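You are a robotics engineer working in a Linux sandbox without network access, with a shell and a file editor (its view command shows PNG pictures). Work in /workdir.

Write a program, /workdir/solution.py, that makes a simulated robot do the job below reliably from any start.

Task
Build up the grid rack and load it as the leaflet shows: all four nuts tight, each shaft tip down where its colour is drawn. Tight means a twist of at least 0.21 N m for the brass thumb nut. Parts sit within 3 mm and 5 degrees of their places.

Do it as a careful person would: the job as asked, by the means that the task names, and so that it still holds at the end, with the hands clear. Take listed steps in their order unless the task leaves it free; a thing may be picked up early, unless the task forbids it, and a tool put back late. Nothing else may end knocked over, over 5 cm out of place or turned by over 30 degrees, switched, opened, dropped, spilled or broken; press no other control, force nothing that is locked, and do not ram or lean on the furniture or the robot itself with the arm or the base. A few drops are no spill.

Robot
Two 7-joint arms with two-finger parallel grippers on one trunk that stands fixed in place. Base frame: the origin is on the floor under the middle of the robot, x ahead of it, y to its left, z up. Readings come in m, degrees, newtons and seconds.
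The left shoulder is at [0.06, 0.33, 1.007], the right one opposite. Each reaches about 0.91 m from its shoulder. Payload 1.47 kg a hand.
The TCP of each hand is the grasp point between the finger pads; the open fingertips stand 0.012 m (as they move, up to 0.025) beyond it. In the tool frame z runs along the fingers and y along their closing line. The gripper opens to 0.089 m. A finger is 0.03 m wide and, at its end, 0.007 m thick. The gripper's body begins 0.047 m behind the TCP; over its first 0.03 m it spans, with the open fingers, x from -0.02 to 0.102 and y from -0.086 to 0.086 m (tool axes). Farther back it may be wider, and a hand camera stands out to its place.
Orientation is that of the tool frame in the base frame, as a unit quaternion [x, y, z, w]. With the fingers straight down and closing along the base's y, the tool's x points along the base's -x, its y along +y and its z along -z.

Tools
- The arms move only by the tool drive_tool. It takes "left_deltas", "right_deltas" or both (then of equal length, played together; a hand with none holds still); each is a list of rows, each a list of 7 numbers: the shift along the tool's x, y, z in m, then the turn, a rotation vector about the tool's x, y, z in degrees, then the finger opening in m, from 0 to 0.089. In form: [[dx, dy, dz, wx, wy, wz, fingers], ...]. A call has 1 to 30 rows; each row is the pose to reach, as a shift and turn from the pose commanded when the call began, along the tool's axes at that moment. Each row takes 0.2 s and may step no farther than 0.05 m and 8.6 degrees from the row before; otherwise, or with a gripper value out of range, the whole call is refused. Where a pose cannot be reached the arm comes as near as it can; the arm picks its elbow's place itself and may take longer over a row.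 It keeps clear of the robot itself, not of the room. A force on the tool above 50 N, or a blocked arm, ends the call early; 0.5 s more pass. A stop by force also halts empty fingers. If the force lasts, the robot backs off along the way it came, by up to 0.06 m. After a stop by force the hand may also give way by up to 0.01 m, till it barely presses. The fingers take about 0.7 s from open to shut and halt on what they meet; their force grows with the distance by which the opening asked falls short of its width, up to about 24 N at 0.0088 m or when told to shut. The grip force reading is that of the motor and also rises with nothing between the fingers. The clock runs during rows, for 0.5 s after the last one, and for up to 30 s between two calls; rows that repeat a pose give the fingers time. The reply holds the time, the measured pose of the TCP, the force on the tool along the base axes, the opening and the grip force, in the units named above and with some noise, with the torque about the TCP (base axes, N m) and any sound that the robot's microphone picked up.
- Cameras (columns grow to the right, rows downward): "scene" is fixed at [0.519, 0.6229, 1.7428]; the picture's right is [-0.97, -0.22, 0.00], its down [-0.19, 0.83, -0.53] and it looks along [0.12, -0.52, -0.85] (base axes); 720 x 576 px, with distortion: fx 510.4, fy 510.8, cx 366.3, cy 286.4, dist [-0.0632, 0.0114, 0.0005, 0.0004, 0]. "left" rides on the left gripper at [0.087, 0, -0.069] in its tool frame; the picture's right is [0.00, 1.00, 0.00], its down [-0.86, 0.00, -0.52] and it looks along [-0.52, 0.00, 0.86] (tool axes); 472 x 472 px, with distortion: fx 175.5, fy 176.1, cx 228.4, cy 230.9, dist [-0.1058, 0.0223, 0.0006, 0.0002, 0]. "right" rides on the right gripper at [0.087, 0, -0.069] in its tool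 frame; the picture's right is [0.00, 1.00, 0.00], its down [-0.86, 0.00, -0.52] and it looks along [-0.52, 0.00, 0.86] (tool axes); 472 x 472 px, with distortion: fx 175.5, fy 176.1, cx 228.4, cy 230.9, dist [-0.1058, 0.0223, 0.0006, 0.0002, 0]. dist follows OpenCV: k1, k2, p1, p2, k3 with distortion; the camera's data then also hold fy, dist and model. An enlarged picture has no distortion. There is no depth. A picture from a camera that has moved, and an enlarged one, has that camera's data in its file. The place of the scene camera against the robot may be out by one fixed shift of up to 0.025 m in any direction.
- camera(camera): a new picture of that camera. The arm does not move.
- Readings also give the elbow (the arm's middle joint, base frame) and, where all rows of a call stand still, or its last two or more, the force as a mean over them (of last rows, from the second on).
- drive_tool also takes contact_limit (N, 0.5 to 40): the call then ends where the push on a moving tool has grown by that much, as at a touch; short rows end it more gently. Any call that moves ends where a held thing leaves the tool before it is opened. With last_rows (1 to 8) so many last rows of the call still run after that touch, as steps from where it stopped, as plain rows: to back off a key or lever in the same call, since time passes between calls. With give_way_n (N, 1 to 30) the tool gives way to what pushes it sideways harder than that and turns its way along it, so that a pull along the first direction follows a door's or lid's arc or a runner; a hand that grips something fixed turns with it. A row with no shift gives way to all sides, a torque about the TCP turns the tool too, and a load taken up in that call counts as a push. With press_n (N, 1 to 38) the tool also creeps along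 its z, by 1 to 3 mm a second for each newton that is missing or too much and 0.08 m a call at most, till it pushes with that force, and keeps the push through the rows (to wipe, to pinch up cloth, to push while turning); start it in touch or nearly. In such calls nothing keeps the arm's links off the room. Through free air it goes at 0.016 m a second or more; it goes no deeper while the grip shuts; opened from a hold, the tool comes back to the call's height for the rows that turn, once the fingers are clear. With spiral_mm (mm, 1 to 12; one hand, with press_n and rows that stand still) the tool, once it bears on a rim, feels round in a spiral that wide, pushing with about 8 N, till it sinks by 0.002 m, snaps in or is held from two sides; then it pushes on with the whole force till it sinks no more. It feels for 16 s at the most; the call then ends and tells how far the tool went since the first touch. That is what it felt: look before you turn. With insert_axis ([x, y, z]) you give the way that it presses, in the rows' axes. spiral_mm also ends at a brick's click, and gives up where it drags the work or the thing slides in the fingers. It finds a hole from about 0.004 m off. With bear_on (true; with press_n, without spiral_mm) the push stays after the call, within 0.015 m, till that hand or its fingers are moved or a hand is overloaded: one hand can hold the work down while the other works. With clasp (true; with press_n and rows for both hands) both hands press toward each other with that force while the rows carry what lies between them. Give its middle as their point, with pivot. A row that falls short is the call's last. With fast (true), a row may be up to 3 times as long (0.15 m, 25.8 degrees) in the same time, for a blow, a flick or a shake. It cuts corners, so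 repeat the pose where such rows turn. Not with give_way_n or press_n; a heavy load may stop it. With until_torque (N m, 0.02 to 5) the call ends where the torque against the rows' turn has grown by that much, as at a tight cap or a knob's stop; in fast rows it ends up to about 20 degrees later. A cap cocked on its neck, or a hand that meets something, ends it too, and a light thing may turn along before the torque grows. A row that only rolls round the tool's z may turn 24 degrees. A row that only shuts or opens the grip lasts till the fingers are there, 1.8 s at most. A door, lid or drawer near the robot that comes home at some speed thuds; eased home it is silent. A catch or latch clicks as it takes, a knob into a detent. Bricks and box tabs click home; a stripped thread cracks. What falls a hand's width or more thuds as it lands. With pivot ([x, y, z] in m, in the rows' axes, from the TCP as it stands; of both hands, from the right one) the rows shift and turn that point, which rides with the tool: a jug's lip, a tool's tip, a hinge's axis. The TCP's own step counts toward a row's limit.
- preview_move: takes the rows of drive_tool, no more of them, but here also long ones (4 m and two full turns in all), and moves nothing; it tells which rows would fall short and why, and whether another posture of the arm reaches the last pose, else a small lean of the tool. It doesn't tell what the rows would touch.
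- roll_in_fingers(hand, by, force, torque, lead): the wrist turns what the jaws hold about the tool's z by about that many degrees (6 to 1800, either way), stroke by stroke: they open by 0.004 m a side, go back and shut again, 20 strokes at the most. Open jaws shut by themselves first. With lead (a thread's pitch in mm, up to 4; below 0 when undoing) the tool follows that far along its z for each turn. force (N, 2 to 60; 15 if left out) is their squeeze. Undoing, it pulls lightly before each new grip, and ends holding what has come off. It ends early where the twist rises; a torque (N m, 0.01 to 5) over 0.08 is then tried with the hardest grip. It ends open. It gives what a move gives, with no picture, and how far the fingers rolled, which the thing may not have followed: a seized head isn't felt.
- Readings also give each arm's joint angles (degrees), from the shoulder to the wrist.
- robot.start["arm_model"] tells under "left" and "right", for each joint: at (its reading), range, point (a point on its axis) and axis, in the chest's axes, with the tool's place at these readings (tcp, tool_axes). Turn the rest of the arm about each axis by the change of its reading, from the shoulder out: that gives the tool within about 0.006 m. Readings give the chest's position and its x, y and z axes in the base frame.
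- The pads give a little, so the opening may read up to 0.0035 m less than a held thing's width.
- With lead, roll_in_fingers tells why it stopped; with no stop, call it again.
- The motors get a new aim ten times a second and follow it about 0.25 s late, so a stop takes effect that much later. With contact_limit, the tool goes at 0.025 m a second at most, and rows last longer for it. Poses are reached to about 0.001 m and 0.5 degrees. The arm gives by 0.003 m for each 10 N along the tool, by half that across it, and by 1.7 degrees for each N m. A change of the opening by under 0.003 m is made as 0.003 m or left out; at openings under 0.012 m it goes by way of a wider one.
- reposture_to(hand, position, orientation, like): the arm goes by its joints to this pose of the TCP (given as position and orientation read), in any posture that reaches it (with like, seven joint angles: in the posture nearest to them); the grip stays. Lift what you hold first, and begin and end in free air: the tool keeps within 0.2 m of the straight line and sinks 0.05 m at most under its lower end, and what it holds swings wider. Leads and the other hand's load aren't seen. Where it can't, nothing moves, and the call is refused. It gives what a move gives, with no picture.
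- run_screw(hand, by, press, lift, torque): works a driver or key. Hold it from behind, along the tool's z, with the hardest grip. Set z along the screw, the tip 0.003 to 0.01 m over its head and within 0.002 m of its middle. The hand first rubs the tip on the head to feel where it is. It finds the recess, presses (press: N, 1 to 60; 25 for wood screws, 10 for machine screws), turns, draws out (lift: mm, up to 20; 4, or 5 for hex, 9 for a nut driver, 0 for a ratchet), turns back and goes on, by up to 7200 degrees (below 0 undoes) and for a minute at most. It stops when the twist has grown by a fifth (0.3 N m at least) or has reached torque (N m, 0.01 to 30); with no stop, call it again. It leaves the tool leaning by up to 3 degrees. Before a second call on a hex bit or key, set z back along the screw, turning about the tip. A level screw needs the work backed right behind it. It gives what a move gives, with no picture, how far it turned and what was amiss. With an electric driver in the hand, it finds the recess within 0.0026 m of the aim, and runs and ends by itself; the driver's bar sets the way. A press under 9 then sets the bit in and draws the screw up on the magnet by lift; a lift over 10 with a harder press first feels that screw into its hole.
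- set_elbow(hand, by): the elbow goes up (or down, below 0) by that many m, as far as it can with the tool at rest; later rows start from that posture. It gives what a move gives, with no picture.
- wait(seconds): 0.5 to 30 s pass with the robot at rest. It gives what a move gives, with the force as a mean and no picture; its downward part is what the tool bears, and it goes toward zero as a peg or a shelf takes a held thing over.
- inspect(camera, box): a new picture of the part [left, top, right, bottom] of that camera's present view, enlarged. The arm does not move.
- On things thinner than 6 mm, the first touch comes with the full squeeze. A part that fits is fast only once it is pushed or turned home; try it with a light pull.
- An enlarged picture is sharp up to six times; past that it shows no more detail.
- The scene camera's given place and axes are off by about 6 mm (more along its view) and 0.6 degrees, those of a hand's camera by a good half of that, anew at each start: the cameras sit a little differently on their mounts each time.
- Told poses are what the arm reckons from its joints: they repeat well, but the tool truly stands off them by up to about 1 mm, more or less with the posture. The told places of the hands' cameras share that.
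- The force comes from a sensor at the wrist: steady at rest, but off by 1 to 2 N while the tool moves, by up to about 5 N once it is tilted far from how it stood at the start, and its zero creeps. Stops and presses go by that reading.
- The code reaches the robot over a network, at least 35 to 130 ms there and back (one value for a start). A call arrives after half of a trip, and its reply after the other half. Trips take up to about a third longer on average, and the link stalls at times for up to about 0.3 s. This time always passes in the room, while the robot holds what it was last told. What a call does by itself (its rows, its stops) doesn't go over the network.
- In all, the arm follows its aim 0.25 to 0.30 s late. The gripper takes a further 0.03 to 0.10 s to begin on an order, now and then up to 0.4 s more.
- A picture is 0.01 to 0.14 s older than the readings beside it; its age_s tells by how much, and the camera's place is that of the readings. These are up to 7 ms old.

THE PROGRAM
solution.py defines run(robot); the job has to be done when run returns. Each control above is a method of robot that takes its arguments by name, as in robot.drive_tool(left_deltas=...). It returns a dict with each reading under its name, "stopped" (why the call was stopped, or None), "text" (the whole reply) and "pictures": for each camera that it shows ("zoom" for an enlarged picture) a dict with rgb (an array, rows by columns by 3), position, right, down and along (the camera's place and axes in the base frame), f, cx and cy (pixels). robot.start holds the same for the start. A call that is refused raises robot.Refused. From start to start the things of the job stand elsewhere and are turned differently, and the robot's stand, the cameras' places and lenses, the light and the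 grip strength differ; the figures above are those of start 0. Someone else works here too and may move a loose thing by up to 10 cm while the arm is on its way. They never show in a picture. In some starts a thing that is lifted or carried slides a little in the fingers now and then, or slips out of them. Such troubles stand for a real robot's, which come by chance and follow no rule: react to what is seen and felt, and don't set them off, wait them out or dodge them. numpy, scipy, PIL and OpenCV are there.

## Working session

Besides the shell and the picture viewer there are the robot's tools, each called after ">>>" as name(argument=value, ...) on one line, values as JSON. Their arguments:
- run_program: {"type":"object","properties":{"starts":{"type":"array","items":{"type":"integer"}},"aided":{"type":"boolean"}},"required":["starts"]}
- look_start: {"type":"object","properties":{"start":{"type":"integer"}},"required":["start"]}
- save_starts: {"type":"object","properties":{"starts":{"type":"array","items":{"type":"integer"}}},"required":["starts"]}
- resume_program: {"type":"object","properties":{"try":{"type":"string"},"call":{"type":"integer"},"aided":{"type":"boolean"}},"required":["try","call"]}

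Start 0 reads:
time_s: 0.0
left_position: [0.4159, 0.2032, 1.0784]
left_orientation: [0.0, 1.0, 0.0, 0.0]
left_ft_force: [0.0, 0.0, 0.0]
left_ft_torque: [0.0, 0.0, 0.0]
left_opening: 0.0889
left_grasp_force: 0.1
left_joint angles: [72.3, -27.8, -40.8, 117.5, -17.8, 84.5, -143.3]
left_elbow: [0.0618, 0.4371, 1.2849]
right_position: [0.3834, -0.0784, 1.1209]
right_orientation: [0.0, 1.0, -0.001, 0.001]
right_ft_force: [0.0, 0.0, 0.0]
right_ft_torque: [0.0, 0.0, 0.0]
right_opening: 0.0889
right_grasp_force: 0.0
right_joint angles: [38.6, -12.4, -0.5, 104.8, -0.3, 87.6, -141.9]
right_elbow: [0.051, -0.338, 1.3038]
chest position: [-0.0001, 0.0, 1.0071]
chest axes: [[1.0, 0.0, 0.0], [0.0, 1.0, 0.0], [0.0, 0.0, 1.0]]
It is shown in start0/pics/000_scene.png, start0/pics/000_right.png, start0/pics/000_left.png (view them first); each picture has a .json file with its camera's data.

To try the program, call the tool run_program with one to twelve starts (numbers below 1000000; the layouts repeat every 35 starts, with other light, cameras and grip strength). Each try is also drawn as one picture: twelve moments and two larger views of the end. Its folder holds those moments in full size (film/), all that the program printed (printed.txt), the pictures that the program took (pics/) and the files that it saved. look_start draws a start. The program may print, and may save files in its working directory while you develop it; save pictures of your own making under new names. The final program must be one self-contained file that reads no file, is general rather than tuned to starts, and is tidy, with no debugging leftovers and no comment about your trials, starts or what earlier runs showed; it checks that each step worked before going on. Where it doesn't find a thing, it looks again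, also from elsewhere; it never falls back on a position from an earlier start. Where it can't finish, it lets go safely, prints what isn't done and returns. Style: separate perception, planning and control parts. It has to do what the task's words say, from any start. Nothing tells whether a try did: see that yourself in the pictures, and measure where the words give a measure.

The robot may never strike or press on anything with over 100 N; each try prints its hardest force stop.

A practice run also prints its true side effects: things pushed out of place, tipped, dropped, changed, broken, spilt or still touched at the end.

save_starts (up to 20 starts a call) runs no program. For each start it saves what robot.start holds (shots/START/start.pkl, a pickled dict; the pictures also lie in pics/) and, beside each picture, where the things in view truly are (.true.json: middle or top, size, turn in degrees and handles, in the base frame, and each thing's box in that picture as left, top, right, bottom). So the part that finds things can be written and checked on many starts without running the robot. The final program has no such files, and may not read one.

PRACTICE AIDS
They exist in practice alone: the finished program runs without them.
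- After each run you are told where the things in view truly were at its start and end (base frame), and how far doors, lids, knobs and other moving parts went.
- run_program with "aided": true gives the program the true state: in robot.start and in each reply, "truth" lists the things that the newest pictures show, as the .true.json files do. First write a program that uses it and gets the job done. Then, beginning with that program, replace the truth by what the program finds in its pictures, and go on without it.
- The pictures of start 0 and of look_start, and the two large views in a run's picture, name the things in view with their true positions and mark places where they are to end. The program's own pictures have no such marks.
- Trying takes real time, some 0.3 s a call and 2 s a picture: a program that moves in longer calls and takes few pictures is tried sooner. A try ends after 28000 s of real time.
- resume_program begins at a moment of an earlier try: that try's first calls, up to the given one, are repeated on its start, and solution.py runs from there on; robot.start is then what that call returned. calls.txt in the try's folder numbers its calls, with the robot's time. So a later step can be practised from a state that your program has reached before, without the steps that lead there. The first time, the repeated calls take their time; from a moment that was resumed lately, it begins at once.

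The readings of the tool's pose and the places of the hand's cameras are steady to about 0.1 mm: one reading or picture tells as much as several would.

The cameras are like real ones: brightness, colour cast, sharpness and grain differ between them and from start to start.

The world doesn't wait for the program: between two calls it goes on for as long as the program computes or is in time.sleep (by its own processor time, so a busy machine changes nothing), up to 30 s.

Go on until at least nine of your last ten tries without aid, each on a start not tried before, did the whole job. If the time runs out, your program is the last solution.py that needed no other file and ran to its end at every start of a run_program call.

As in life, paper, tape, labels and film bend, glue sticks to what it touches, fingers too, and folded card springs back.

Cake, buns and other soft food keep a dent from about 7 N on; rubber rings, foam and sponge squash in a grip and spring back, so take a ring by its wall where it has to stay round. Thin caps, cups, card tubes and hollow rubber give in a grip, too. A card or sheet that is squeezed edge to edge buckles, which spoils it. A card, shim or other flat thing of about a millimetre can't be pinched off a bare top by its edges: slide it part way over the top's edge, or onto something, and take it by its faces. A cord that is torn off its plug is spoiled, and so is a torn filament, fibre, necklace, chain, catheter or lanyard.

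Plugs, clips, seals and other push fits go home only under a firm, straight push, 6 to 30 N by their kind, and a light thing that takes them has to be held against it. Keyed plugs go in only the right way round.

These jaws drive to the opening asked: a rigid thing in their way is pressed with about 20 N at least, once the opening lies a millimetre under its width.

```bash
cd /workdir; ls -laR . | head -50; cat start0/pics/*.json; nproc; free -g; python3 -c "import sys; print(sys.version)"; pip list 2>/dev/null
```

```text
.:
total 16
drwxr-xr-x  4 agent agent 4096 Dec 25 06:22 .
drwxr-xr-x 22 root  root  4096 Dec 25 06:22 ..
drwxr-xr-x  2 agent agent 4096 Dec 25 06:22 pics
drwxr-xr-x  3 agent agent 4096 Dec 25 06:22 start0

./pics:
total 8
drwxr-xr-x 2 agent agent 4096 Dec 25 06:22 .
drwxr-xr-x 4 agent agent 4096 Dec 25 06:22 ..

./start0:
total 12
drwxr-xr-x 3 agent agent 4096 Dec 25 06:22 .
drwxr-xr-x 4 agent agent 4096 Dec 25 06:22 ..
drwxr-xr-x 2 agent agent 4096 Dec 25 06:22 pics

./start0/pics:
total 1200
drwxr-xr-x 2 agent agent   4096 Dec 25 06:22 .
drwxr-xr-x 3 agent agent   4096 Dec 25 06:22 ..
-rw-r--r-- 1 agent agent    272 Jan  1  1970 000_left.json
-rw-r--r-- 1 agent agent 290877 Jan  1  1970 000_left.png
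-rw-r--r-- 1 agent agent    272 Jan  1  1970 000_right.json
-rw-r--r-- 1 agent agent 321088 Jan  1  1970 000_right.png
-rw-r--r-- 1 agent agent    275 Jan  1  1970 000_scene.json
-rw-r--r-- 1 agent agent 586931 Jan  1  1970 000_scene.png
{"position": [0.3291, 0.2026, 1.1477], "right": [-0.0005, 1.0, -0.0004], "down": [0.8566, 0.0006, 0.516], "along": [0.516, -0.0001, -0.8566], "f": 175.5, "cx": 228.4, "cy": 230.9, "fy": 176.1, "dist": [-0.1058, 0.0223, 0.0006, 0.0002, 0], "model": "radial", "age_s": 0.03}{"position": [0.2972, -0.0776, 1.19], "right": [0.0003, 1.0, -0.0021], "down": [0.8551, 0.0008, 0.5185], "along": [0.5185, -0.002, -0.8551], "f": 175.5, "cx": 228.4, "cy": 230.9, "fy": 176.1, "dist": [-0.1058, 0.0223, 0.0006, 0.0002, 0], "model": "radial", "age_s": 0.033}{"position": [0.519, 0.6229, 1.7428], "right": [-0.9749, -0.2227, 0.0], "down": [-0.1886, 0.8255, -0.532], "along": [0.1185, -0.5187, -0.8467], "f": 510.4, "cx": 366.3, "cy": 286.4, "fy": 510.8, "dist": [-0.0632, 0.0114, 0.0005, 0.0004, 0], "model": "radial", "age_s": 0.021}2
               total        used        free      shared  buff/cache   available
Mem:               3           0           3           0           0           3
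Swap:              0           0           0
3.13.15 (main, Aug  5 2026, 12:25:43) [GCC 15.3.0]
```

View /workdir/start0/pics/000_scene.png

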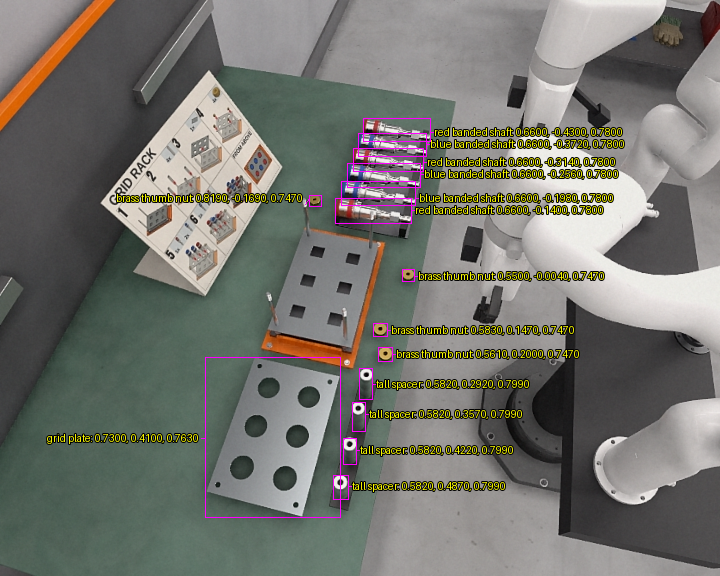

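View /workdir/start0/pics/000_right.png

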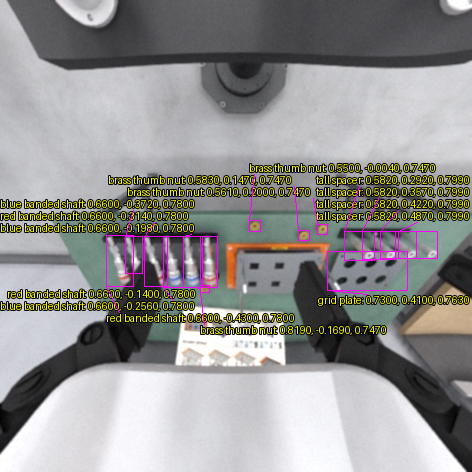

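View /workdir/start0/pics/000_left.png

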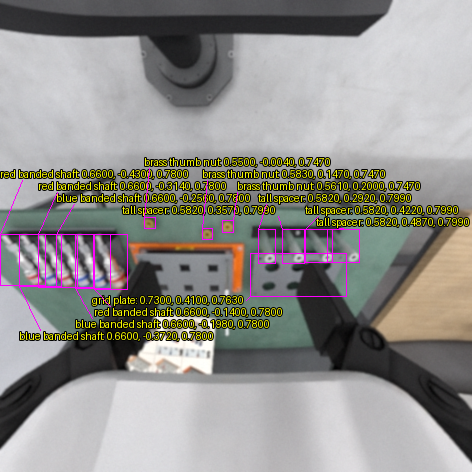

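>>> save_starts(starts=[0,1,2,3,4,5,6,7,8,9,10,11,12,13,14,15,16,17,18,19])

```text
shots/0: start.pkl, pics/000_scene.true.json, pics/000_right.true.json, pics/000_left.true.json
shots/1: start.pkl, pics/000_scene.true.json, pics/000_right.true.json, pics/000_left.true.json
shots/2: start.pkl, pics/000_scene.true.json, pics/000_right.true.json, pics/000_left.true.json
shots/3: start.pkl, pics/000_scene.true.json, pics/000_right.true.json, pics/000_left.true.json
shots/4: start.pkl, pics/000_scene.true.json, pics/000_right.true.json, pics/000_left.true.json
shots/5: start.pkl, pics/000_scene.true.json, pics/000_right.true.json, pics/000_left.true.json
shots/6: start.pkl, pics/000_scene.true.json, pics/000_right.true.json, pics/000_left.true.json
shots/7: start.pkl, pics/000_scene.true.json, pics/000_right.true.json, pics/000_left.true.json
shots/8: start.pkl, pics/000_scene.true.json, pics/000_right.true.json, pics/000_left.true.json
shots/9: start.pkl, pics/000_scene.true.json, pics/000_right.true.json, pics/000_left.true.json
shots/10: start.pkl, pics/000_scene.true.json, pics/000_right.true.json, pics/000_left.true.json
shots/11: start.pkl, pics/000_scene.true.json, pics/000_right.true.json, pics/000_left.true.json
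shots/12: start.pkl, pics/000_scene.true.json, pics/000_right.true.json, pics/000_left.true.json
shots/13: start.pkl, pics/000_scene.true.json, pics/000_right.true.json, pics/000_left.true.json
shots/14: start.pkl, pics/000_scene.true.json, pics/000_right.true.json, pics/000_left.true.json
shots/15: start.pkl, pics/000_scene.true.json, pics/000_right.true.json, pics/000_left.true.json
shots/16: start.pkl, pics/000_scene.true.json, pics/000_right.true.json, pics/000_left.true.json
shots/17: start.pkl, pics/000_scene.true.json, pics/000_right.true.json, pics/000_left.true.json
shots/18: start.pkl, pics/000_scene.true.json, pics/000_right.true.json, pics/000_left.true.json
shots/19: start.pkl, pics/000_scene.true.json, pics/000_right.true.json, pics/000_left.true.json
```

```bash
cd /workdir; cat > solution.py <<'EOF'
import numpy as np, pickle
from PIL import Image
def run(robot):
    print(robot.start.keys())
    print(robot.start['text'])
    print(robot.start['arm_model'])
    print([m for m in dir(robot) if not m.startswith('_')])
    boxes={'leaf':[90,60,300,300],'leaf_a':[100,150,220,290],'leaf_b':[150,90,270,210],'leaf_c':[200,130,290,220],'leaf_d':[160,190,260,290],'shafts':[320,105,450,245],'base':[250,190,410,380],'plate':[195,345,385,525],'nuts':[340,300,420,400]}
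    for k,b in boxes.items():
        r=robot.inspect(camera='scene',box=b)
        p=r['pictures']['zoom']
        print(k,{a:(v if a!='rgb' else v.shape) for a,v in p.items()})
        Image.fromarray(p['rgb']).save('z_%s.png'%k)
    print(r['text'])
    print(r.keys())
EOF
```

```text
(no output)
```

>>> run_program(starts=[0], aided=true)

```text
start 0: the program ran to its end; ended at 3 s after 9 calls; force stops 0; side effects: none; picture: runs/002_start0/film.png
truly, at the start (base frame, m): grid plate middle [0.73, 0.41, 0.763], turned -90.0 degrees; tall spacer middle [0.582, 0.487, 0.799], turned -90.0 degrees; tall spacer middle [0.582, 0.422, 0.799], turned -90.0 degrees; tall spacer middle [0.582, 0.357, 0.799], turned -90.0 degrees; tall spacer middle [0.582, 0.292, 0.799], turned -90.0 degrees; red banded shaft middle [0.66, -0.14, 0.78], turned 0.0 degrees; blue banded shaft middle [0.66, -0.198, 0.78], turned 0.0 degrees; blue banded shaft middle [0.66, -0.256, 0.78], turned 0.0 degrees; red banded shaft middle [0.66, -0.314, 0.78], turned 0.0 degrees; blue banded shaft middle [0.66, -0.372, 0.78], turned 0.0 degrees; red banded shaft middle [0.66, -0.43, 0.78], turned 0.0 degrees; brass thumb nut middle [0.561, 0.2, 0.747], turned 134.0 degrees; brass thumb nut middle [0.583, 0.147, 0.747], turned 173.0 degrees; brass thumb nut middle [0.55, -0.004, 0.747], turned -95.0 degrees; brass thumb nut middle [0.819, -0.169, 0.747], turned 11.0 degrees
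truly, at the end (base frame, m): grid plate middle [0.73, 0.41, 0.763], turned -90.0 degrees; tall spacer middle [0.582, 0.487, 0.799], turned -90.0 degrees; tall spacer middle [0.582, 0.422, 0.799], turned -90.0 degrees; tall spacer middle [0.582, 0.357, 0.799], turned -90.0 degrees; tall spacer middle [0.582, 0.292, 0.799], turned -90.0 degrees; red banded shaft middle [0.66, -0.14, 0.78], turned 0.0 degrees; blue banded shaft middle [0.66, -0.198, 0.78], turned 0.0 degrees; blue banded shaft middle [0.66, -0.256, 0.78], turned 0.0 degrees; red banded shaft middle [0.66, -0.314, 0.78], turned 0.0 degrees; blue banded shaft middle [0.66, -0.372, 0.78], turned 0.0 degrees; red banded shaft middle [0.66, -0.43, 0.78], turned 0.0 degrees; brass thumb nut middle [0.561, 0.2, 0.747], turned 134.0 degrees; brass thumb nut middle [0.583, 0.147, 0.747], turned 173.0 degrees; brass thumb nut middle [0.55, -0.004, 0.747], turned -95.0 degrees; brass thumb nut middle [0.819, -0.169, 0.747], turned 11.0 degrees
ray([0.519 , 0.6229, 1.7428]), 'right': array([-0.9749, -0.2227,  0.    ]), 'down': array([-0.1886,  0.8255, -0.532 ]), 'along': array([ 0.1185, -0.5187, -0.8467]), 'f': 1194.0, 'cx': 771.1, 'cy': 546.2, 'age_s': 0.021, 'rgb': (579, 720, 3)}
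leaf_a {'position': array([0.519 , 0.6229, 1.7428]), 'right': array([-0.9749, -0.2227,  0.    ]), 'down': array([-0.1886,  0.8255, -0.532 ]), 'along': array([ 0.1185, -0.5187, -0.8467]), 'f': 2064.1, 'cx': 1208.1, 'cy': 563.8, 'age_s': 0.046, 'rgb': (579, 720, 3)}
leaf_b {'position': array([0.519 , 0.6229, 1.7428]), 'right': array([-0.9749, -0.2227,  0.    ]), 'down': array([-0.1886,  0.8255, -0.532 ]), 'along': array([ 0.1185, -0.5187, -0.8467]), 'f': 2383.2, 'cx': 1101.7, 'cy': 936.2, 'age_s': 0.021, 'rgb': (579, 720, 3)}
leaf_c {'position': array([0.519 , 0.6229, 1.7428]), 'right': array([-0.9749, -0.2227,  0.    ]), 'down': array([-0.1886,  0.8255, -0.532 ]), 'along': array([ 0.1185, -0.5187, -0.8467]), 'f': 3213.3, 'cx': 1131.3, 'cy': 997.3, 'age_s': 0.037, 'rgb': (579, 720, 3)}
leaf_d {'position': array([0.519 , 0.6229, 1.7428]), 'right': array([-0.9749, -0.2227,  0.    ]), 'down': array([-0.1886,  0.8255, -0.532 ]), 'along': array([ 0.1185, -0.5187, -0.8467]), 'f': 2915.0, 'cx': 1261.5, 'cy': 557.7, 'age_s': 0.022, 'rgb': (579, 720, 3)}
shafts {'position': array([0.519 , 0.6229, 1.7428]), 'right': array([-0.9749, -0.2227,  0.    ]), 'down': array([-0.1886,  0.8255, -0.532 ]), 'along': array([ 0.1185, -0.5187, -0.8467]), 'f': 2084.1, 'cx': 282.9, 'cy': 747.6, 'age_s': 0.041, 'rgb': (579, 720, 3)}
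base {'position': array([0.519 , 0.6229, 1.7428]), 'right': array([-0.9749, -0.2227,  0.    ]), 'down': array([-0.1886,  0.8255, -0.532 ]), 'along': array([ 0.1185, -0.5187, -0.8467]), 'f': 1547.1, 'cx': 470.8, 'cy': 293.6, 'age_s': 0.049, 'rgb': (579, 720, 3)}
plate {'position': array([0.519 , 0.6229, 1.7428]), 'right': array([-0.9749, -0.2227,  0.    ]), 'down': array([-0.1886,  0.8255, -0.532 ]), 'along': array([ 0.1185, -0.5187, -0.8467]), 'f': 1599.1, 'cx': 604.3, 'cy': -183.6, 'age_s': 0.028, 'rgb': (579, 720, 3)}
nuts {'position': array([0.519 , 0.6229, 1.7428]), 'right': array([-0.9749, -0.2227,  0.    ]), 'down': array([-0.1886,  0.8255, -0.532 ]), 'along': array([ 0.1185, -0.5187, -0.8467]), 'f': 2942.5, 'cx': 280.8, 'cy': -78.2, 'age_s': 0.02, 'rgb': (579, 720, 3)}
5.77 times; it has an f, cx and cy of its own
dict_keys(['stopped', 'text', '5.77 times; it has an f, cx and cy of its own', 'truth', 'pictures'])
```

```bash
cd /workdir; ls . runs/* runs/*/*; head -c 7000 runs/002_start0/printed.txt; echo; cat shots/0/pics/000_scene.true.json
```

```text
runs/002_start0/calls.txt
runs/002_start0/film.png
runs/002_start0/printed.txt
runs/002_start0/solution.py
runs/002_start0/z_base.png
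runs/002_start0/z_leaf.png
runs/002_start0/z_leaf_a.png
runs/002_start0/z_leaf_b.png
runs/002_start0/z_leaf_c.png
runs/002_start0/z_leaf_d.png
runs/002_start0/z_nuts.png
runs/002_start0/z_plate.png
runs/002_start0/z_shafts.png

.:
pics
runs
shots
solution.py
start0

runs/002_start0:
calls.txt
film
film.png
pics
printed.txt
solution.py
z_base.png
z_leaf.png
z_leaf_a.png
z_leaf_b.png
z_leaf_c.png
z_leaf_d.png
z_nuts.png
z_plate.png
z_shafts.png

runs/002_start0/film:
00_0s.png
01_0s.png
02_0s.png
03_0s.png
04_0s.png
05_0s.png
06_3s.png
07_3s.png
08_3s.png
09_3s.png
10_3s.png
11_3s.png

runs/002_start0/pics:
000_left.json
000_left.png
000_right.json
000_right.png
000_scene.json
000_scene.png
001_zoom.json
001_zoom.png
002_zoom.json
002_zoom.png
003_zoom.json
003_zoom.png
004_zoom.json
004_zoom.png
005_zoom.json
005_zoom.png
006_zoom.json
006_zoom.png
007_zoom.json
007_zoom.png
008_zoom.json
008_zoom.png
009_zoom.json
009_zoom.png
dict_keys(['stopped', 'text', 'time_s', 'left_position', 'left_orientation', 'left_ft_force', 'left_ft_torque', 'left_opening', 'left_grasp_force', 'left_joint angles', 'left_elbow', 'right_position', 'right_orientation', 'right_ft_force', 'right_ft_torque', 'right_opening', 'right_grasp_force', 'right_joint angles', 'right_elbow', 'chest position', 'chest axes', 'truth', 'pictures', 'arm_model'])
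time_s: 0.0
left_position: [0.4159, 0.2032, 1.0784]
left_orientation: [0.0, 1.0, 0.0, 0.0]
left_ft_force: [0.0, 0.0, 0.0]
left_ft_torque: [0.0, 0.0, 0.0]
left_opening: 0.0889
left_grasp_force: 0.1
left_joint angles: [72.3, -27.8, -40.8, 117.5, -17.8, 84.5, -143.3]
left_elbow: [0.0618, 0.4371, 1.2849]
right_position: [0.3834, -0.0784, 1.1209]
right_orientation: [0.0, 1.0, -0.001, 0.001]
right_ft_force: [0.0, 0.0, 0.0]
right_ft_torque: [0.0, 0.0, 0.0]
right_opening: 0.0889
right_grasp_force: 0.0
right_joint angles: [38.6, -12.4, -0.5, 104.8, -0.3, 87.6, -141.9]
right_elbow: [0.051, -0.338, 1.3038]
chest position: [-0.0001, 0.0, 1.0071]
chest axes: [[1.0, 0.0, 0.0], [0.0, 1.0, 0.0], [0.0, 0.0, 1.0]]
{'left': {'at': [72.27, -27.85, -40.83, 117.55, -17.83, 84.55, -143.34], 'range': [[-175.0, 175.0], [-116.0, 118.0], [-175.0, 175.0], [-3.0, 181.0], [-175.0, 175.0], [-95.0, 178.0], [-175.0, 175.0]], 'point': [[0.06, 0.33, 0.0], [0.06, 0.33, 0.0], [0.0183, 0.4604, 0.2591], [0.0617, 0.4374, 0.2776], [0.3551, 0.2487, 0.3183], [0.3551, 0.2487, 0.3183], [0.416, 0.2033, 0.2213]], 'axis': [[0.0, 0.0, -1.0], [0.9525, 0.3046, 0.0], [0.1423, -0.445, -0.8842], [0.5447, 0.7811, -0.3054], [-0.7986, 0.5943, 0.0956], [0.5969, 0.8023, -0.0006], [0.0008, 0.0002, 1.0]], 'slides': [False, False, False, False, False, False, False], 'tcp': [0.4158, 0.2033, 0.0715], 'tool_axes': [[-1.0, -0.0001, 0.0008], [-0.0001, 1.0, -0.0002], [-0.0008, -0.0002, -1.0]]}, 'right': {'at': [38.59, -12.41, -0.52, 104.78, -0.28, 87.61, -141.87], 'range': [[-175.0, 175.0], [-116.0, 118.0], [-175.0, 175.0], [-3.0, 181.0], [-175.0, 175.0], [-95.0, 178.0], [-175.0, 175.0]], 'point': [[0.06, -0.33, 0.0], [0.06, -0.33, 0.0], [0.0108, -0.3693, 0.2862], [0.0512, -0.3377, 0.2974], [0.3232, -0.1247, 0.3607], [0.3232, -0.1247, 0.3607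], [0.3832, -0.078, 0.2637]], 'axis': [[0.0, 0.0, 1.0], [-0.6237, 0.7817, 0.0], [-0.1679, -0.134, 0.9767], [-0.6167, 0.7872, 0.002], [0.7864, 0.6163, -0.0414], [-0.6169, 0.787, -0.0029], [0.002, -0.0021, -1.0]], 'slides': [False, False, False, False, False, False, False], 'tcp': [0.3835, -0.0784, 0.1139], 'tool_axes': [[-1.0, 0.0007, -0.002], [0.0007, 1.0, -0.0021], [0.002, -0.0021, -1.0]]}}
['Refused', 'start']
leaf {'position': array([0.519 , 0.6229, 1.7428]), 'right': array([-0.9749, -0.2227,  0.    ]), 'down': array([-0.1886,  0.8255, -0.532 ]), 'along': array([ 0.1185, -0.5187, -0.8467]), 'f': 1194.0, 'cx': 771.1, 'cy': 546.2, 'age_s': 0.021, 'rgb': (579, 720, 3)}
leaf_a {'position': array([0.519 , 0.6229, 1.7428]), 'right': array([-0.9749, -0.2227,  0.    ]), 'down': array([-0.1886,  0.8255, -0.532 ]), 'along': array([ 0.1185, -0.5187, -0.8467]), 'f': 2064.1, 'cx': 1208.1, 'cy': 563.8, 'age_s': 0.046, 'rgb': (579, 720, 3)}
leaf_b {'position': array([0.519 , 0.6229, 1.7428]), 'right': array([-0.9749, -0.2227,  0.    ]), 'down': array([-0.1886,  0.8255, -0.532 ]), 'along': array([ 0.1185, -0.5187, -0.8467]), 'f': 2383.2, 'cx': 1101.7, 'cy': 936.2, 'age_s': 0.021, 'rgb': (579, 720, 3)}
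leaf_c {'position': array([0.519 , 0.6229, 1.7428]), 'right': array([-0.9749, -0.2227,  0.    ]), 'down': array([-0.1886,  0.8255, -0.532 ]), 'along': array([ 0.1185, -0.5187, -0.8467]), 'f': 3213.3, 'cx': 1131.3, 'cy': 997.3, 'age_s': 0.037, 'rgb': (579, 720, 3)}
leaf_d {'position': array([0.519 , 0.6229, 1.7428]), 'right': array([-0.9749, -0.2227,  0.    ]), 'down': array([-0.1886,  0.8255, -0.532 ]), 'along': array([ 0.1185, -0.5187, -0.8467]), 'f': 2915.0, 'cx': 1261.5, 'cy': 557.7, 'age_s': 0.022, 'rgb': (579, 720, 3)}
shafts {'position': array([0.519 , 0.6229, 1.7428]), 'right': array([-0.9749, -0.2227,  0.    ]), 'down': array([-0.1886,  0.8255, -0.532 ]), 'along': array([ 0.1185, -0.5187, -0.8467]), 'f': 2084.1, 'cx': 282.9, 'cy': 747.6, 'age_s': 0.041, 'rgb': (579, 720, 3)}
base {'position': array([0.519 , 0.6229, 1.7428]), 'right': array([-0.9749, -0.2227,  0.    ]), 'down': array([-0.1886,  0.8255, -0.532 ]), 'along': array([ 0.1185, -0.5187, -0.8467]), 'f': 1547.1, 'cx': 470.8, 'cy': 293.6, 'age_s': 0.049, 'rgb': (579, 720, 3)}
plate {'position': array([0.519 , 0.6229, 1.7428]), 'right': array([-0.9749, -0.2227,  0.    ]), 'down': array([-0.1886,  0.8255, -0.532 ]), 'along': array([ 0.1185, -0.5187, -0.8467]), 'f': 1599.1, 'cx': 604.3, 'cy': -183.6, 'age_s': 0.028, 'rgb': (579, 720, 3)}
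nuts {'position': array([0.519 , 0.6229, 1.7428]), 'right': array([-0.9749, -0.2227,  0.    ]), 'down': array([-0.1886,  0.8255, -0.532 ]), 'along': array([ 0.1185, -0.5187, -0.8467]), 'f': 2942.5, 'cx': 280.8, 'cy': -78.2, 'age_s': 0.02, 'rgb': (579, 720, 3)}
5.77 times; it has an f, cx and cy of its own
dict_keys(['stopped', 'text', '5.77 times; it has an f, cx and cy of its own', 'truth', 'pictures'])

{"time_s": 0.0, "things": [{"name": "grid plate", "centre": [0.73, 0.41, 0.763], "size": [0.27, 0.18, 0.003], "yaw": -90.0, "tilt": 0, "foot_top_z": [0.762, 0.765], "box": [205, 357, 340, 517]}, {"name": "tall spacer", "centre": [0.582, 0.487, 0.799], "size": [0.023, 0.023, 0.106], "yaw": -90.0, "tilt": 0, "foot_top_z": [0.746, 0.852], "box": [333, 475, 348, 499]}, {"name": "tall spacer", "centre": [0.582, 0.422, 0.799], "size": [0.023, 0.023, 0.106], "yaw": -90.0, "tilt": 0, "foot_top_z": [0.746, 0.852], "box": [343, 438, 356, 464]}, {"name": "tall spacer", "centre": [0.582, 0.357, 0.799], "size": [0.023, 0.023, 0.106], "yaw": -90.0, "tilt": 0, "foot_top_z": [0.746, 0.852], "box": [352, 402, 365, 431]}, {"name": "tall spacer", "centre": [0.582, 0.292, 0.799], "size": [0.023, 0.023, 0.106], "yaw": -90.0, "tilt": 0, "foot_top_z": [0.746, 0.852], "box": [359, 368, 372, 399]}, {"name": "red banded shaft", "centre": [0.66, -0.14, 0.78], "size": [0.047, 0.047, 0.18], "yaw": 0.0, "tilt": 90, "foot_top_z": [0.756, 0.804], "box": [335, 198, 411, 223]}, {"name": "blue banded shaft", "centre": [0.66, -0.198, 0.78], "size": [0.047, 0.047, 0.18], "yaw": 0.0, "tilt": 90, "foot_top_z": [0.756, 0.804], "box": [341, 181, 415, 205]}, {"name": "blue banded shaft", "centre": [0.66, -0.256, 0.78], "size": [0.047, 0.047, 0.18], "yaw": 0.0, "tilt": 90, "foot_top_z": [0.756, 0.804], "box": [347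, 163, 420, 187]}, {"name": "red banded shaft", "centre": [0.66, -0.314, 0.78], "size": [0.047, 0.047, 0.18], "yaw": 0.0, "tilt": 90, "foot_top_z": [0.756, 0.804], "box": [353, 148, 423, 171]}, {"name": "blue banded shaft", "centre": [0.66, -0.372, 0.78], "size": [0.047, 0.047, 0.18], "yaw": 0.0, "tilt": 90, "foot_top_z": [0.756, 0.804], "box": [358, 133, 426, 156]}, {"name": "red banded shaft", "centre": [0.66, -0.43, 0.78], "size": [0.047, 0.047, 0.18], "yaw": 0.0, "tilt": 90, "foot_top_z": [0.756, 0.804], "box": [363, 118, 430, 141]}, {"name": "brass thumb nut", "centre": [0.561, 0.2, 0.747], "size": [0.028, 0.028, 0.015], "yaw": 134.0, "tilt": 0, "foot_top_z": [0.74, 0.755], "box": [378, 347, 392, 361]}, {"name": "brass thumb nut", "centre": [0.583, 0.147, 0.747], "size": [0.028, 0.028, 0.015], "yaw": 173.0, "tilt": 0, "foot_top_z": [0.74, 0.755], "box": [373, 323, 387, 336]}, {"name": "brass thumb nut", "centre": [0.55, -0.004, 0.747], "size": [0.028, 0.028, 0.015], "yaw": -95.0, "tilt": 0, "foot_top_z": [0.74, 0.755], "box": [402, 269, 414, 281]}, {"name": "brass thumb nut", "centre": [0.819, -0.169, 0.747], "size": [0.028, 0.028, 0.015], "yaw": 11.0, "tilt": 0, "foot_top_z": [0.74, 0.755], "box": [309, 195, 321, 206]}]}
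```

View /workdir/runs/002_start0/z_leaf.png

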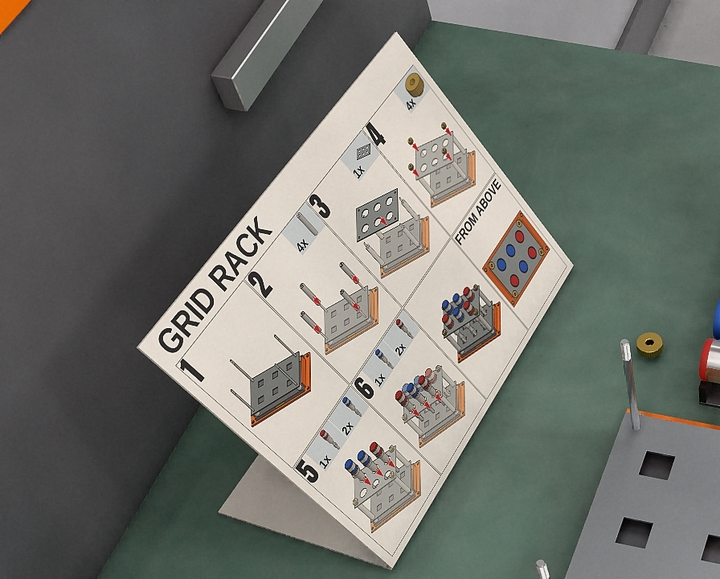

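View /workdir/runs/002_start0/z_leaf_b.png

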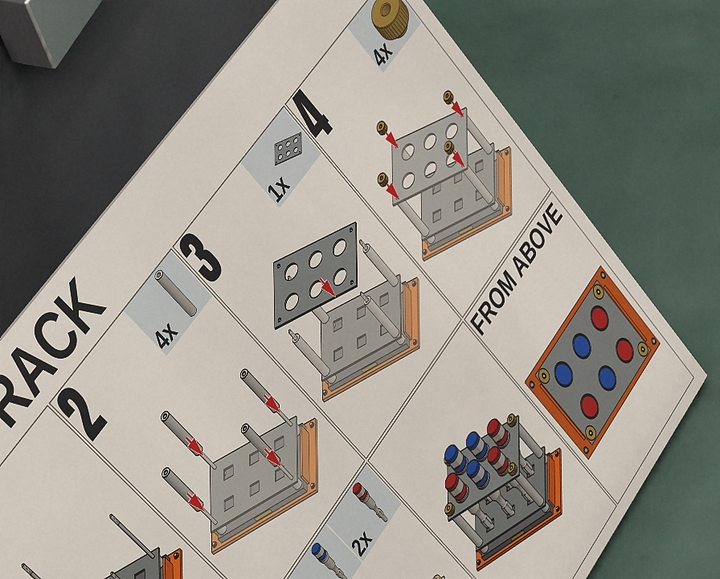

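View /workdir/runs/002_start0/z_shafts.png

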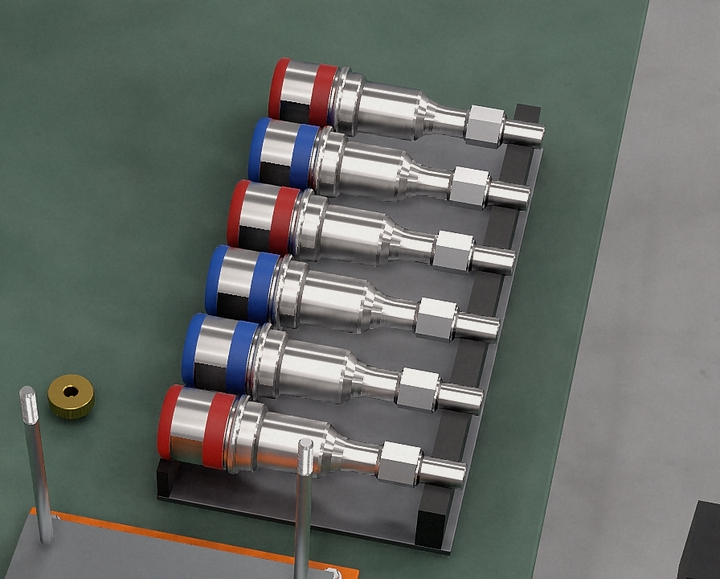

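View /workdir/runs/002_start0/z_base.png

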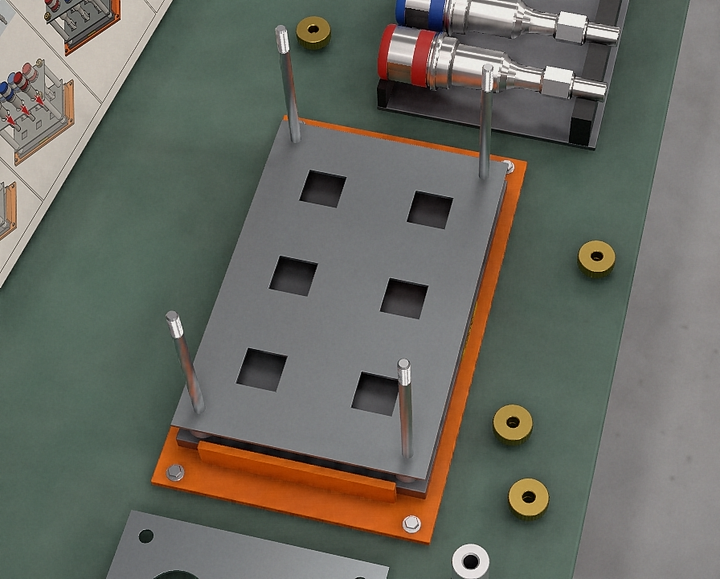

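View /workdir/runs/002_start0/z_plate.png

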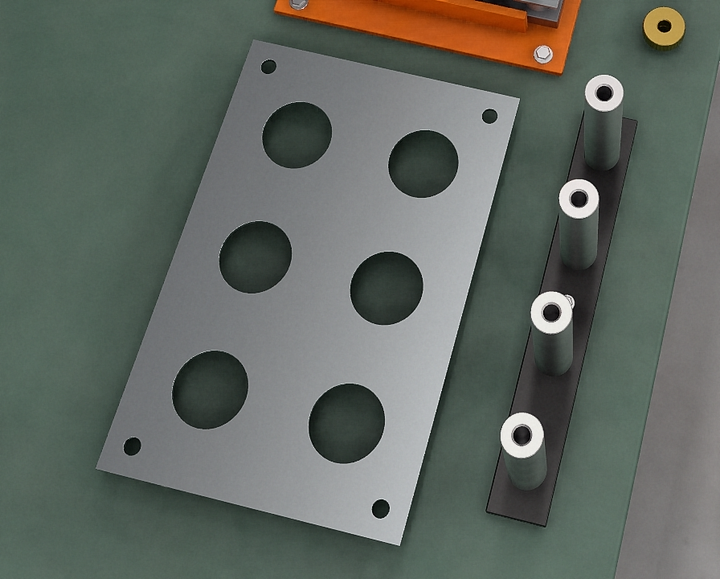

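View /workdir/runs/002_start0/film.png

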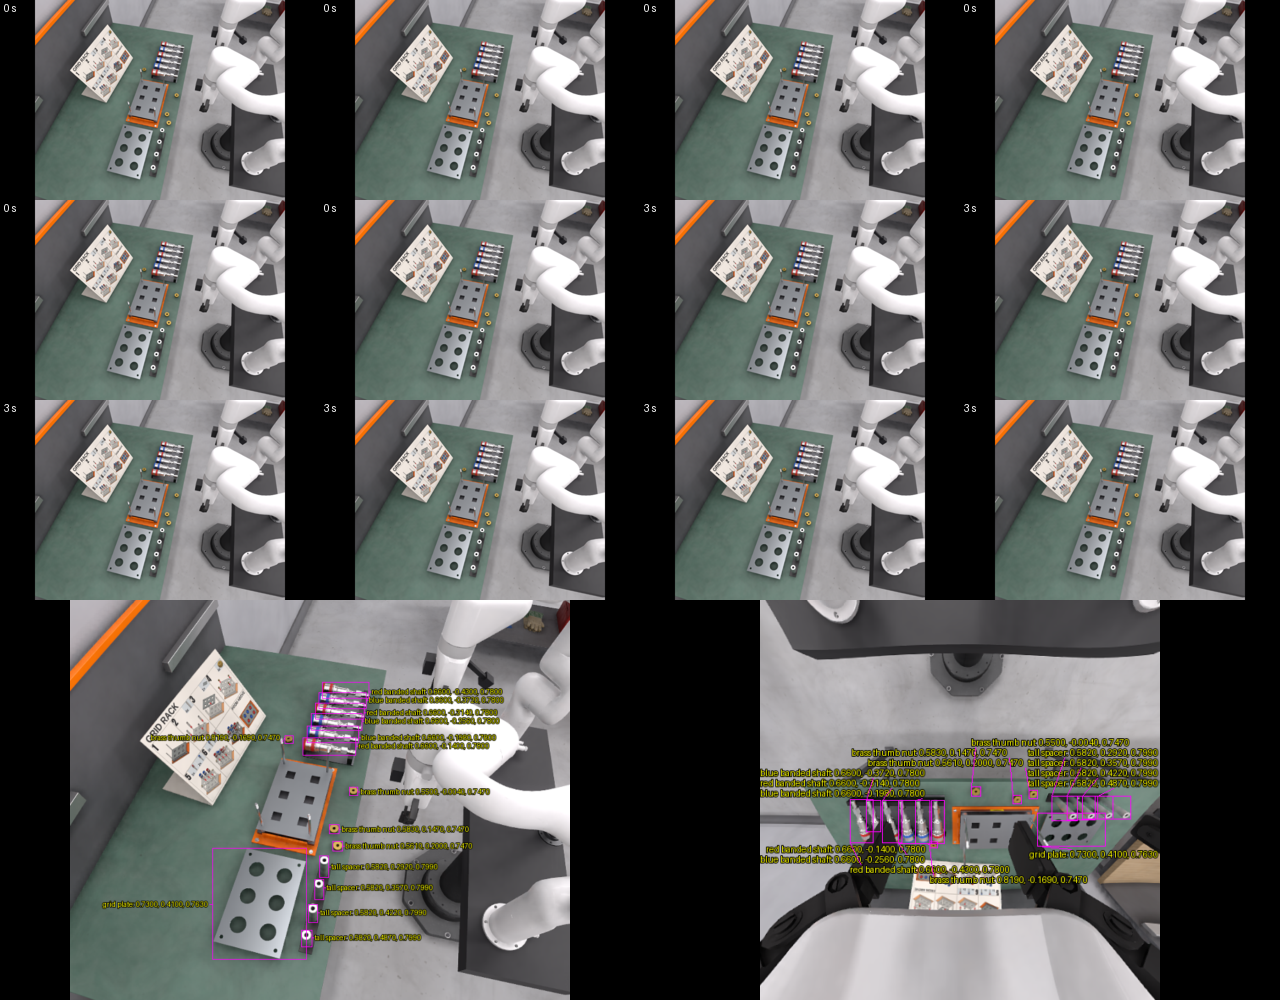

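```bash
cd /workdir; cat > mont.py <<'EOF'
import sys,pickle,json
import numpy as np
from PIL import Image, ImageDraw
ims=[]
for s in range(20):
    d=pickle.load(open(f'shots/{s}/start.pkl','rb'))
    im=Image.fromarray(d['pictures']['scene']['rgb']); ImageDraw.Draw(im).text((5,5),str(s),fill='yellow')
    ims.append(im)
    t=json.load(open(f'shots/{s}/pics/000_scene.true.json'))['things']
    print(s, d['pictures']['scene']['position'], d['pictures']['scene']['along'], d['pictures']['scene']['f'], d['chest position'], d['left_position'], d['right_position'])
    for x in t: print('   ',x['name'],x['centre'],x['size'],x['yaw'],x['tilt'],x['foot_top_z'])
for k in range(0,20,6):
    M=Image.new('RGB',(720*3,576*2))
    for i,im in enumerate(ims[k:k+6]): M.paste(im,((i%3)*720,(i//3)*576))
    M.save(f'pics/m{k}.png')
EOF
python3 mont.py > truth.txt; grep -v '^  ' truth.txt; grep -A15 -E '^(1|2|3) ' truth.txt
```

```text
0 [0.519  0.6229 1.7428] [ 0.1185 -0.5187 -0.8467] 510.4 [-0.0001, 0.0, 1.0071] [0.4159, 0.2032, 1.0784] [0.3834, -0.0784, 1.1209]
1 [0.6223 0.7823 1.5626] [ 0.0266 -0.7185 -0.695 ] 546.3 [-0.0, -0.0, 1.007] [0.3768, 0.1065, 1.1298] [0.3353, -0.621, 1.0882]
2 [ 0.4204 -0.7623  1.9792] [ 0.197   0.524  -0.8286] 660.7 [-0.0001, -0.0001, 1.0069] [0.3489, 0.1774, 1.0979] [0.3801, -0.0944, 1.1615]
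3 [ 0.3161 -0.675   1.7264] [ 0.2969  0.5581 -0.7748] 598.3 [0.0, 0.0, 1.007] [0.3365, 0.2006, 1.1513] [0.3712, -0.5824, 1.0775]
4 [0.3353 0.5982 1.7494] [ 0.3225 -0.4616 -0.8264] 577.5 [0.0002, 0.0002, 1.0069] [0.3913, 0.2474, 1.0693] [0.3794, -0.0952, 1.1382]
5 [ 0.4577 -0.7295  1.5955] [ 0.1779  0.6197 -0.7644] 506.8 [0.0, -0.0, 1.0069] [0.3634, 0.1468, 1.1326] [0.3606, -0.1524, 1.1626]
6 [0.3231 0.7168 1.6263] [ 0.3907 -0.5474 -0.7401] 595.7 [-0.0, 0.0001, 1.0069] [0.4323, 0.2521, 1.0567] [0.4216, -0.1905, 1.0558]
7 [0.6388 0.6669 1.6674] [-0.012  -0.585  -0.8109] 484.1 [0.0, -0.0, 1.0068] [0.3724, 0.1211, 1.0809] [0.3693, -0.1303, 1.1557]
8 [ 0.5419 -1.0013  1.5081] [ 0.0055  0.7863 -0.6179] 629.6 [-0.0001, 0.0001, 1.007] [0.3699, 0.1279, 1.0731] [0.3247, -0.6308, 1.1365]
9 [ 0.5095 -0.7969  1.491 ] [ 0.1517  0.7414 -0.6536] 562.1 [-0.0, 0.0001, 1.0071] [0.3475, 0.1811, 1.1498] [0.3802, -0.0967, 1.0615]
10 [0.2881 0.7953 1.5008] [ 0.3886 -0.6816 -0.6201] 637.9 [-0.0001, -0.0003, 1.0071] [0.4208, 0.1935, 1.0763] [0.4453, -0.6736, 1.035]
11 [ 0.358  -0.6539  1.7457] [ 0.2133  0.5582 -0.8018] 557.7 [-0.0, -0.0001, 1.0071] [0.3599, 0.1544, 1.1632] [0.3788, -0.5725, 1.0719]
12 [0.3399 0.8243 1.5233] [ 0.3446 -0.6739 -0.6536] 606.7 [-0.0, -0.0001, 1.0069] [0.348, 0.1792, 1.1476] [0.3777, -0.5747, 1.0967]
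13 [0.5786 0.8454 1.4673] [ 0.012  -0.7622 -0.6473] 537.9 [-0.0002, 0.0001, 1.007] [0.3488, 0.1785, 1.1588] [0.4575, -0.6594, 1.0728]
14 [0.3558 0.9957 1.849 ] [ 0.2455 -0.6512 -0.7181] 733.9 [0.0001, -0.0, 1.0071] [0.3288, 0.2112, 1.1372] [0.4477, -0.1178, 1.0571]
15 [ 0.4588 -0.6192  1.8339] [ 0.1383  0.5382 -0.8314] 576.1 [0.0, -0.0, 1.0071] [0.3072, 0.6449, 1.099] [0.3915, -0.5548, 1.0676]
16 [0.6002 0.9216 1.4891] [ 0.038  -0.7438 -0.6673] 530.2 [-0.0001, -0.0001, 1.0072] [0.3594, 0.2907, 1.1008] [0.319, -0.0345, 1.142]
17 [ 0.1846 -0.6505  1.5154] [ 0.4778  0.5873 -0.6532] 608.6 [-0.0001, -0.0003, 1.0069] [0.4165, 0.2024, 1.0839] [0.4865, -0.0868, 1.1245]
18 [ 0.5424 -0.8909  2.1085] [ 0.1203  0.5299 -0.8395] 710.9 [-0.0002, 0.0001, 1.0069] [0.3698, 0.1291, 1.1153] [0.4464, -0.6727, 1.0343]
19 [ 0.501  -0.5268  1.7453] [ 0.1118  0.483  -0.8685] 494.4 [-0.0, -0.0002, 1.007] [0.4155, 0.2032, 1.0704] [0.3647, -0.1438, 1.146]
1 [0.6223 0.7823 1.5626] [ 0.0266 -0.7185 -0.695 ] 546.3 [-0.0, -0.0, 1.007] [0.3768, 0.1065, 1.1298] [0.3353, -0.621, 1.0882]
    grid plate [0.78, 0.31, 0.763] [0.27, 0.18, 0.003] -90.0 0 [0.762, 0.765]
    tall spacer [0.632, 0.387, 0.799] [0.023, 0.023, 0.106] -90.0 0 [0.746, 0.852]
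    tall spacer [0.632, 0.322, 0.799] [0.023, 0.023, 0.106] -90.0 0 [0.746, 0.852]
    tall spacer [0.632, 0.257, 0.799] [0.023, 0.023, 0.106] -90.0 0 [0.746, 0.852]
    tall spacer [0.632, 0.192, 0.799] [0.023, 0.023, 0.106] -90.0 0 [0.746, 0.852]
    red banded shaft [0.71, -0.24, 0.78] [0.047, 0.047, 0.18] 0.0 90 [0.756, 0.804]
    blue banded shaft [0.71, -0.298, 0.78] [0.047, 0.047, 0.18] 0.0 90 [0.756, 0.804]
    blue banded shaft [0.71, -0.356, 0.78] [0.047, 0.047, 0.18] 0.0 90 [0.756, 0.804]
    red banded shaft [0.71, -0.414, 0.78] [0.047, 0.047, 0.18] 0.0 90 [0.756, 0.804]
    blue banded shaft [0.71, -0.472, 0.78] [0.047, 0.047, 0.18] 0.0 90 [0.756, 0.804]
    red banded shaft [0.71, -0.53, 0.78] [0.047, 0.047, 0.18] 0.0 90 [0.756, 0.804]
    brass thumb nut [0.59, 0.196, 0.747] [0.028, 0.028, 0.015] -74.0 0 [0.74, 0.755]
    brass thumb nut [0.603, -0.047, 0.747] [0.028, 0.028, 0.015] -122.0 0 [0.74, 0.755]
    brass thumb nut [0.613, -0.162, 0.747] [0.028, 0.028, 0.015] -21.0 0 [0.74, 0.755]
    brass thumb nut [0.888, -0.226, 0.747] [0.028, 0.028, 0.015] -29.0 0 [0.74, 0.755]
2 [ 0.4204 -0.7623  1.9792] [ 0.197   0.524  -0.8286] 660.7 [-0.0001, -0.0001, 1.0069] [0.3489, 0.1774, 1.0979] [0.3801, -0.0944, 1.1615]
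    grid plate [0.73, 0.41, 0.763] [0.27, 0.18, 0.003] -90.0 0 [0.762, 0.765]
    tall spacer [0.582, 0.487, 0.799] [0.023, 0.023, 0.106] -90.0 0 [0.746, 0.852]
    tall spacer [0.582, 0.422, 0.799] [0.023, 0.023, 0.106] -90.0 0 [0.746, 0.852]
    tall spacer [0.582, 0.357, 0.799] [0.023, 0.023, 0.106] -90.0 0 [0.746, 0.852]
    tall spacer [0.582, 0.292, 0.799] [0.023, 0.023, 0.106] -90.0 0 [0.746, 0.852]
    red banded shaft [0.66, -0.14, 0.78] [0.047, 0.047, 0.18] 0.0 90 [0.756, 0.804]
    blue banded shaft [0.66, -0.198, 0.78] [0.047, 0.047, 0.18] 0.0 90 [0.756, 0.804]
    blue banded shaft [0.66, -0.256, 0.78] [0.047, 0.047, 0.18] 0.0 90 [0.756, 0.804]
    red banded shaft [0.66, -0.314, 0.78] [0.047, 0.047, 0.18] 0.0 90 [0.756, 0.804]
    blue banded shaft [0.66, -0.372, 0.78] [0.047, 0.047, 0.18] 0.0 90 [0.756, 0.804]
    red banded shaft [0.66, -0.43, 0.78] [0.047, 0.047, 0.18] 0.0 90 [0.756, 0.804]
    brass thumb nut [0.58, 0.055, 0.747] [0.028, 0.028, 0.015] -98.0 0 [0.74, 0.755]
    brass thumb nut [0.563, 0.199, 0.747] [0.028, 0.028, 0.015] -115.0 0 [0.74, 0.755]
    brass thumb nut [0.583, 0.25, 0.747] [0.028, 0.028, 0.015] -79.0 0 [0.74, 0.755]
    brass thumb nut [0.572, -0.026, 0.747] [0.028, 0.028, 0.015] -33.0 0 [0.74, 0.755]
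3 [ 0.3161 -0.675   1.7264] [ 0.2969  0.5581 -0.7748] 598.3 [0.0, 0.0, 1.007] [0.3365, 0.2006, 1.1513] [0.3712, -0.5824, 1.0775]
    grid plate [0.73, 0.41, 0.763] [0.27, 0.18, 0.003] -90.0 0 [0.762, 0.765]
    tall spacer [0.582, 0.487, 0.799] [0.023, 0.023, 0.106] -90.0 0 [0.746, 0.852]
    tall spacer [0.582, 0.422, 0.799] [0.023, 0.023, 0.106] -90.0 0 [0.746, 0.852]
    tall spacer [0.582, 0.357, 0.799] [0.023, 0.023, 0.106] -90.0 0 [0.746, 0.852]
    tall spacer [0.582, 0.292, 0.799] [0.023, 0.023, 0.106] -90.0 0 [0.746, 0.852]
    red banded shaft [0.66, -0.14, 0.78] [0.047, 0.047, 0.18] 0.0 90 [0.756, 0.804]
    blue banded shaft [0.66, -0.198, 0.78] [0.047, 0.047, 0.18] 0.0 90 [0.756, 0.804]
    blue banded shaft [0.66, -0.256, 0.78] [0.047, 0.047, 0.18] 0.0 90 [0.756, 0.804]
    red banded shaft [0.66, -0.314, 0.78] [0.047, 0.047, 0.18] 0.0 90 [0.756, 0.804]
    blue banded shaft [0.66, -0.372, 0.78] [0.047, 0.047, 0.18] 0.0 90 [0.756, 0.804]
    red banded shaft [0.66, -0.43, 0.78] [0.047, 0.047, 0.18] 0.0 90 [0.756, 0.804]
    brass thumb nut [0.576, 0.177, 0.747] [0.028, 0.028, 0.015] 24.0 0 [0.74, 0.755]
    brass thumb nut [0.563, -0.005, 0.747] [0.028, 0.028, 0.015] 173.0 0 [0.74, 0.755]
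    brass thumb nut [0.593, 0.052, 0.747] [0.028, 0.028, 0.015] 130.0 0 [0.74, 0.755]
    brass thumb nut [0.573, -0.085, 0.747] [0.028, 0.028, 0.015] -106.0 0 [0.74, 0.755]
```

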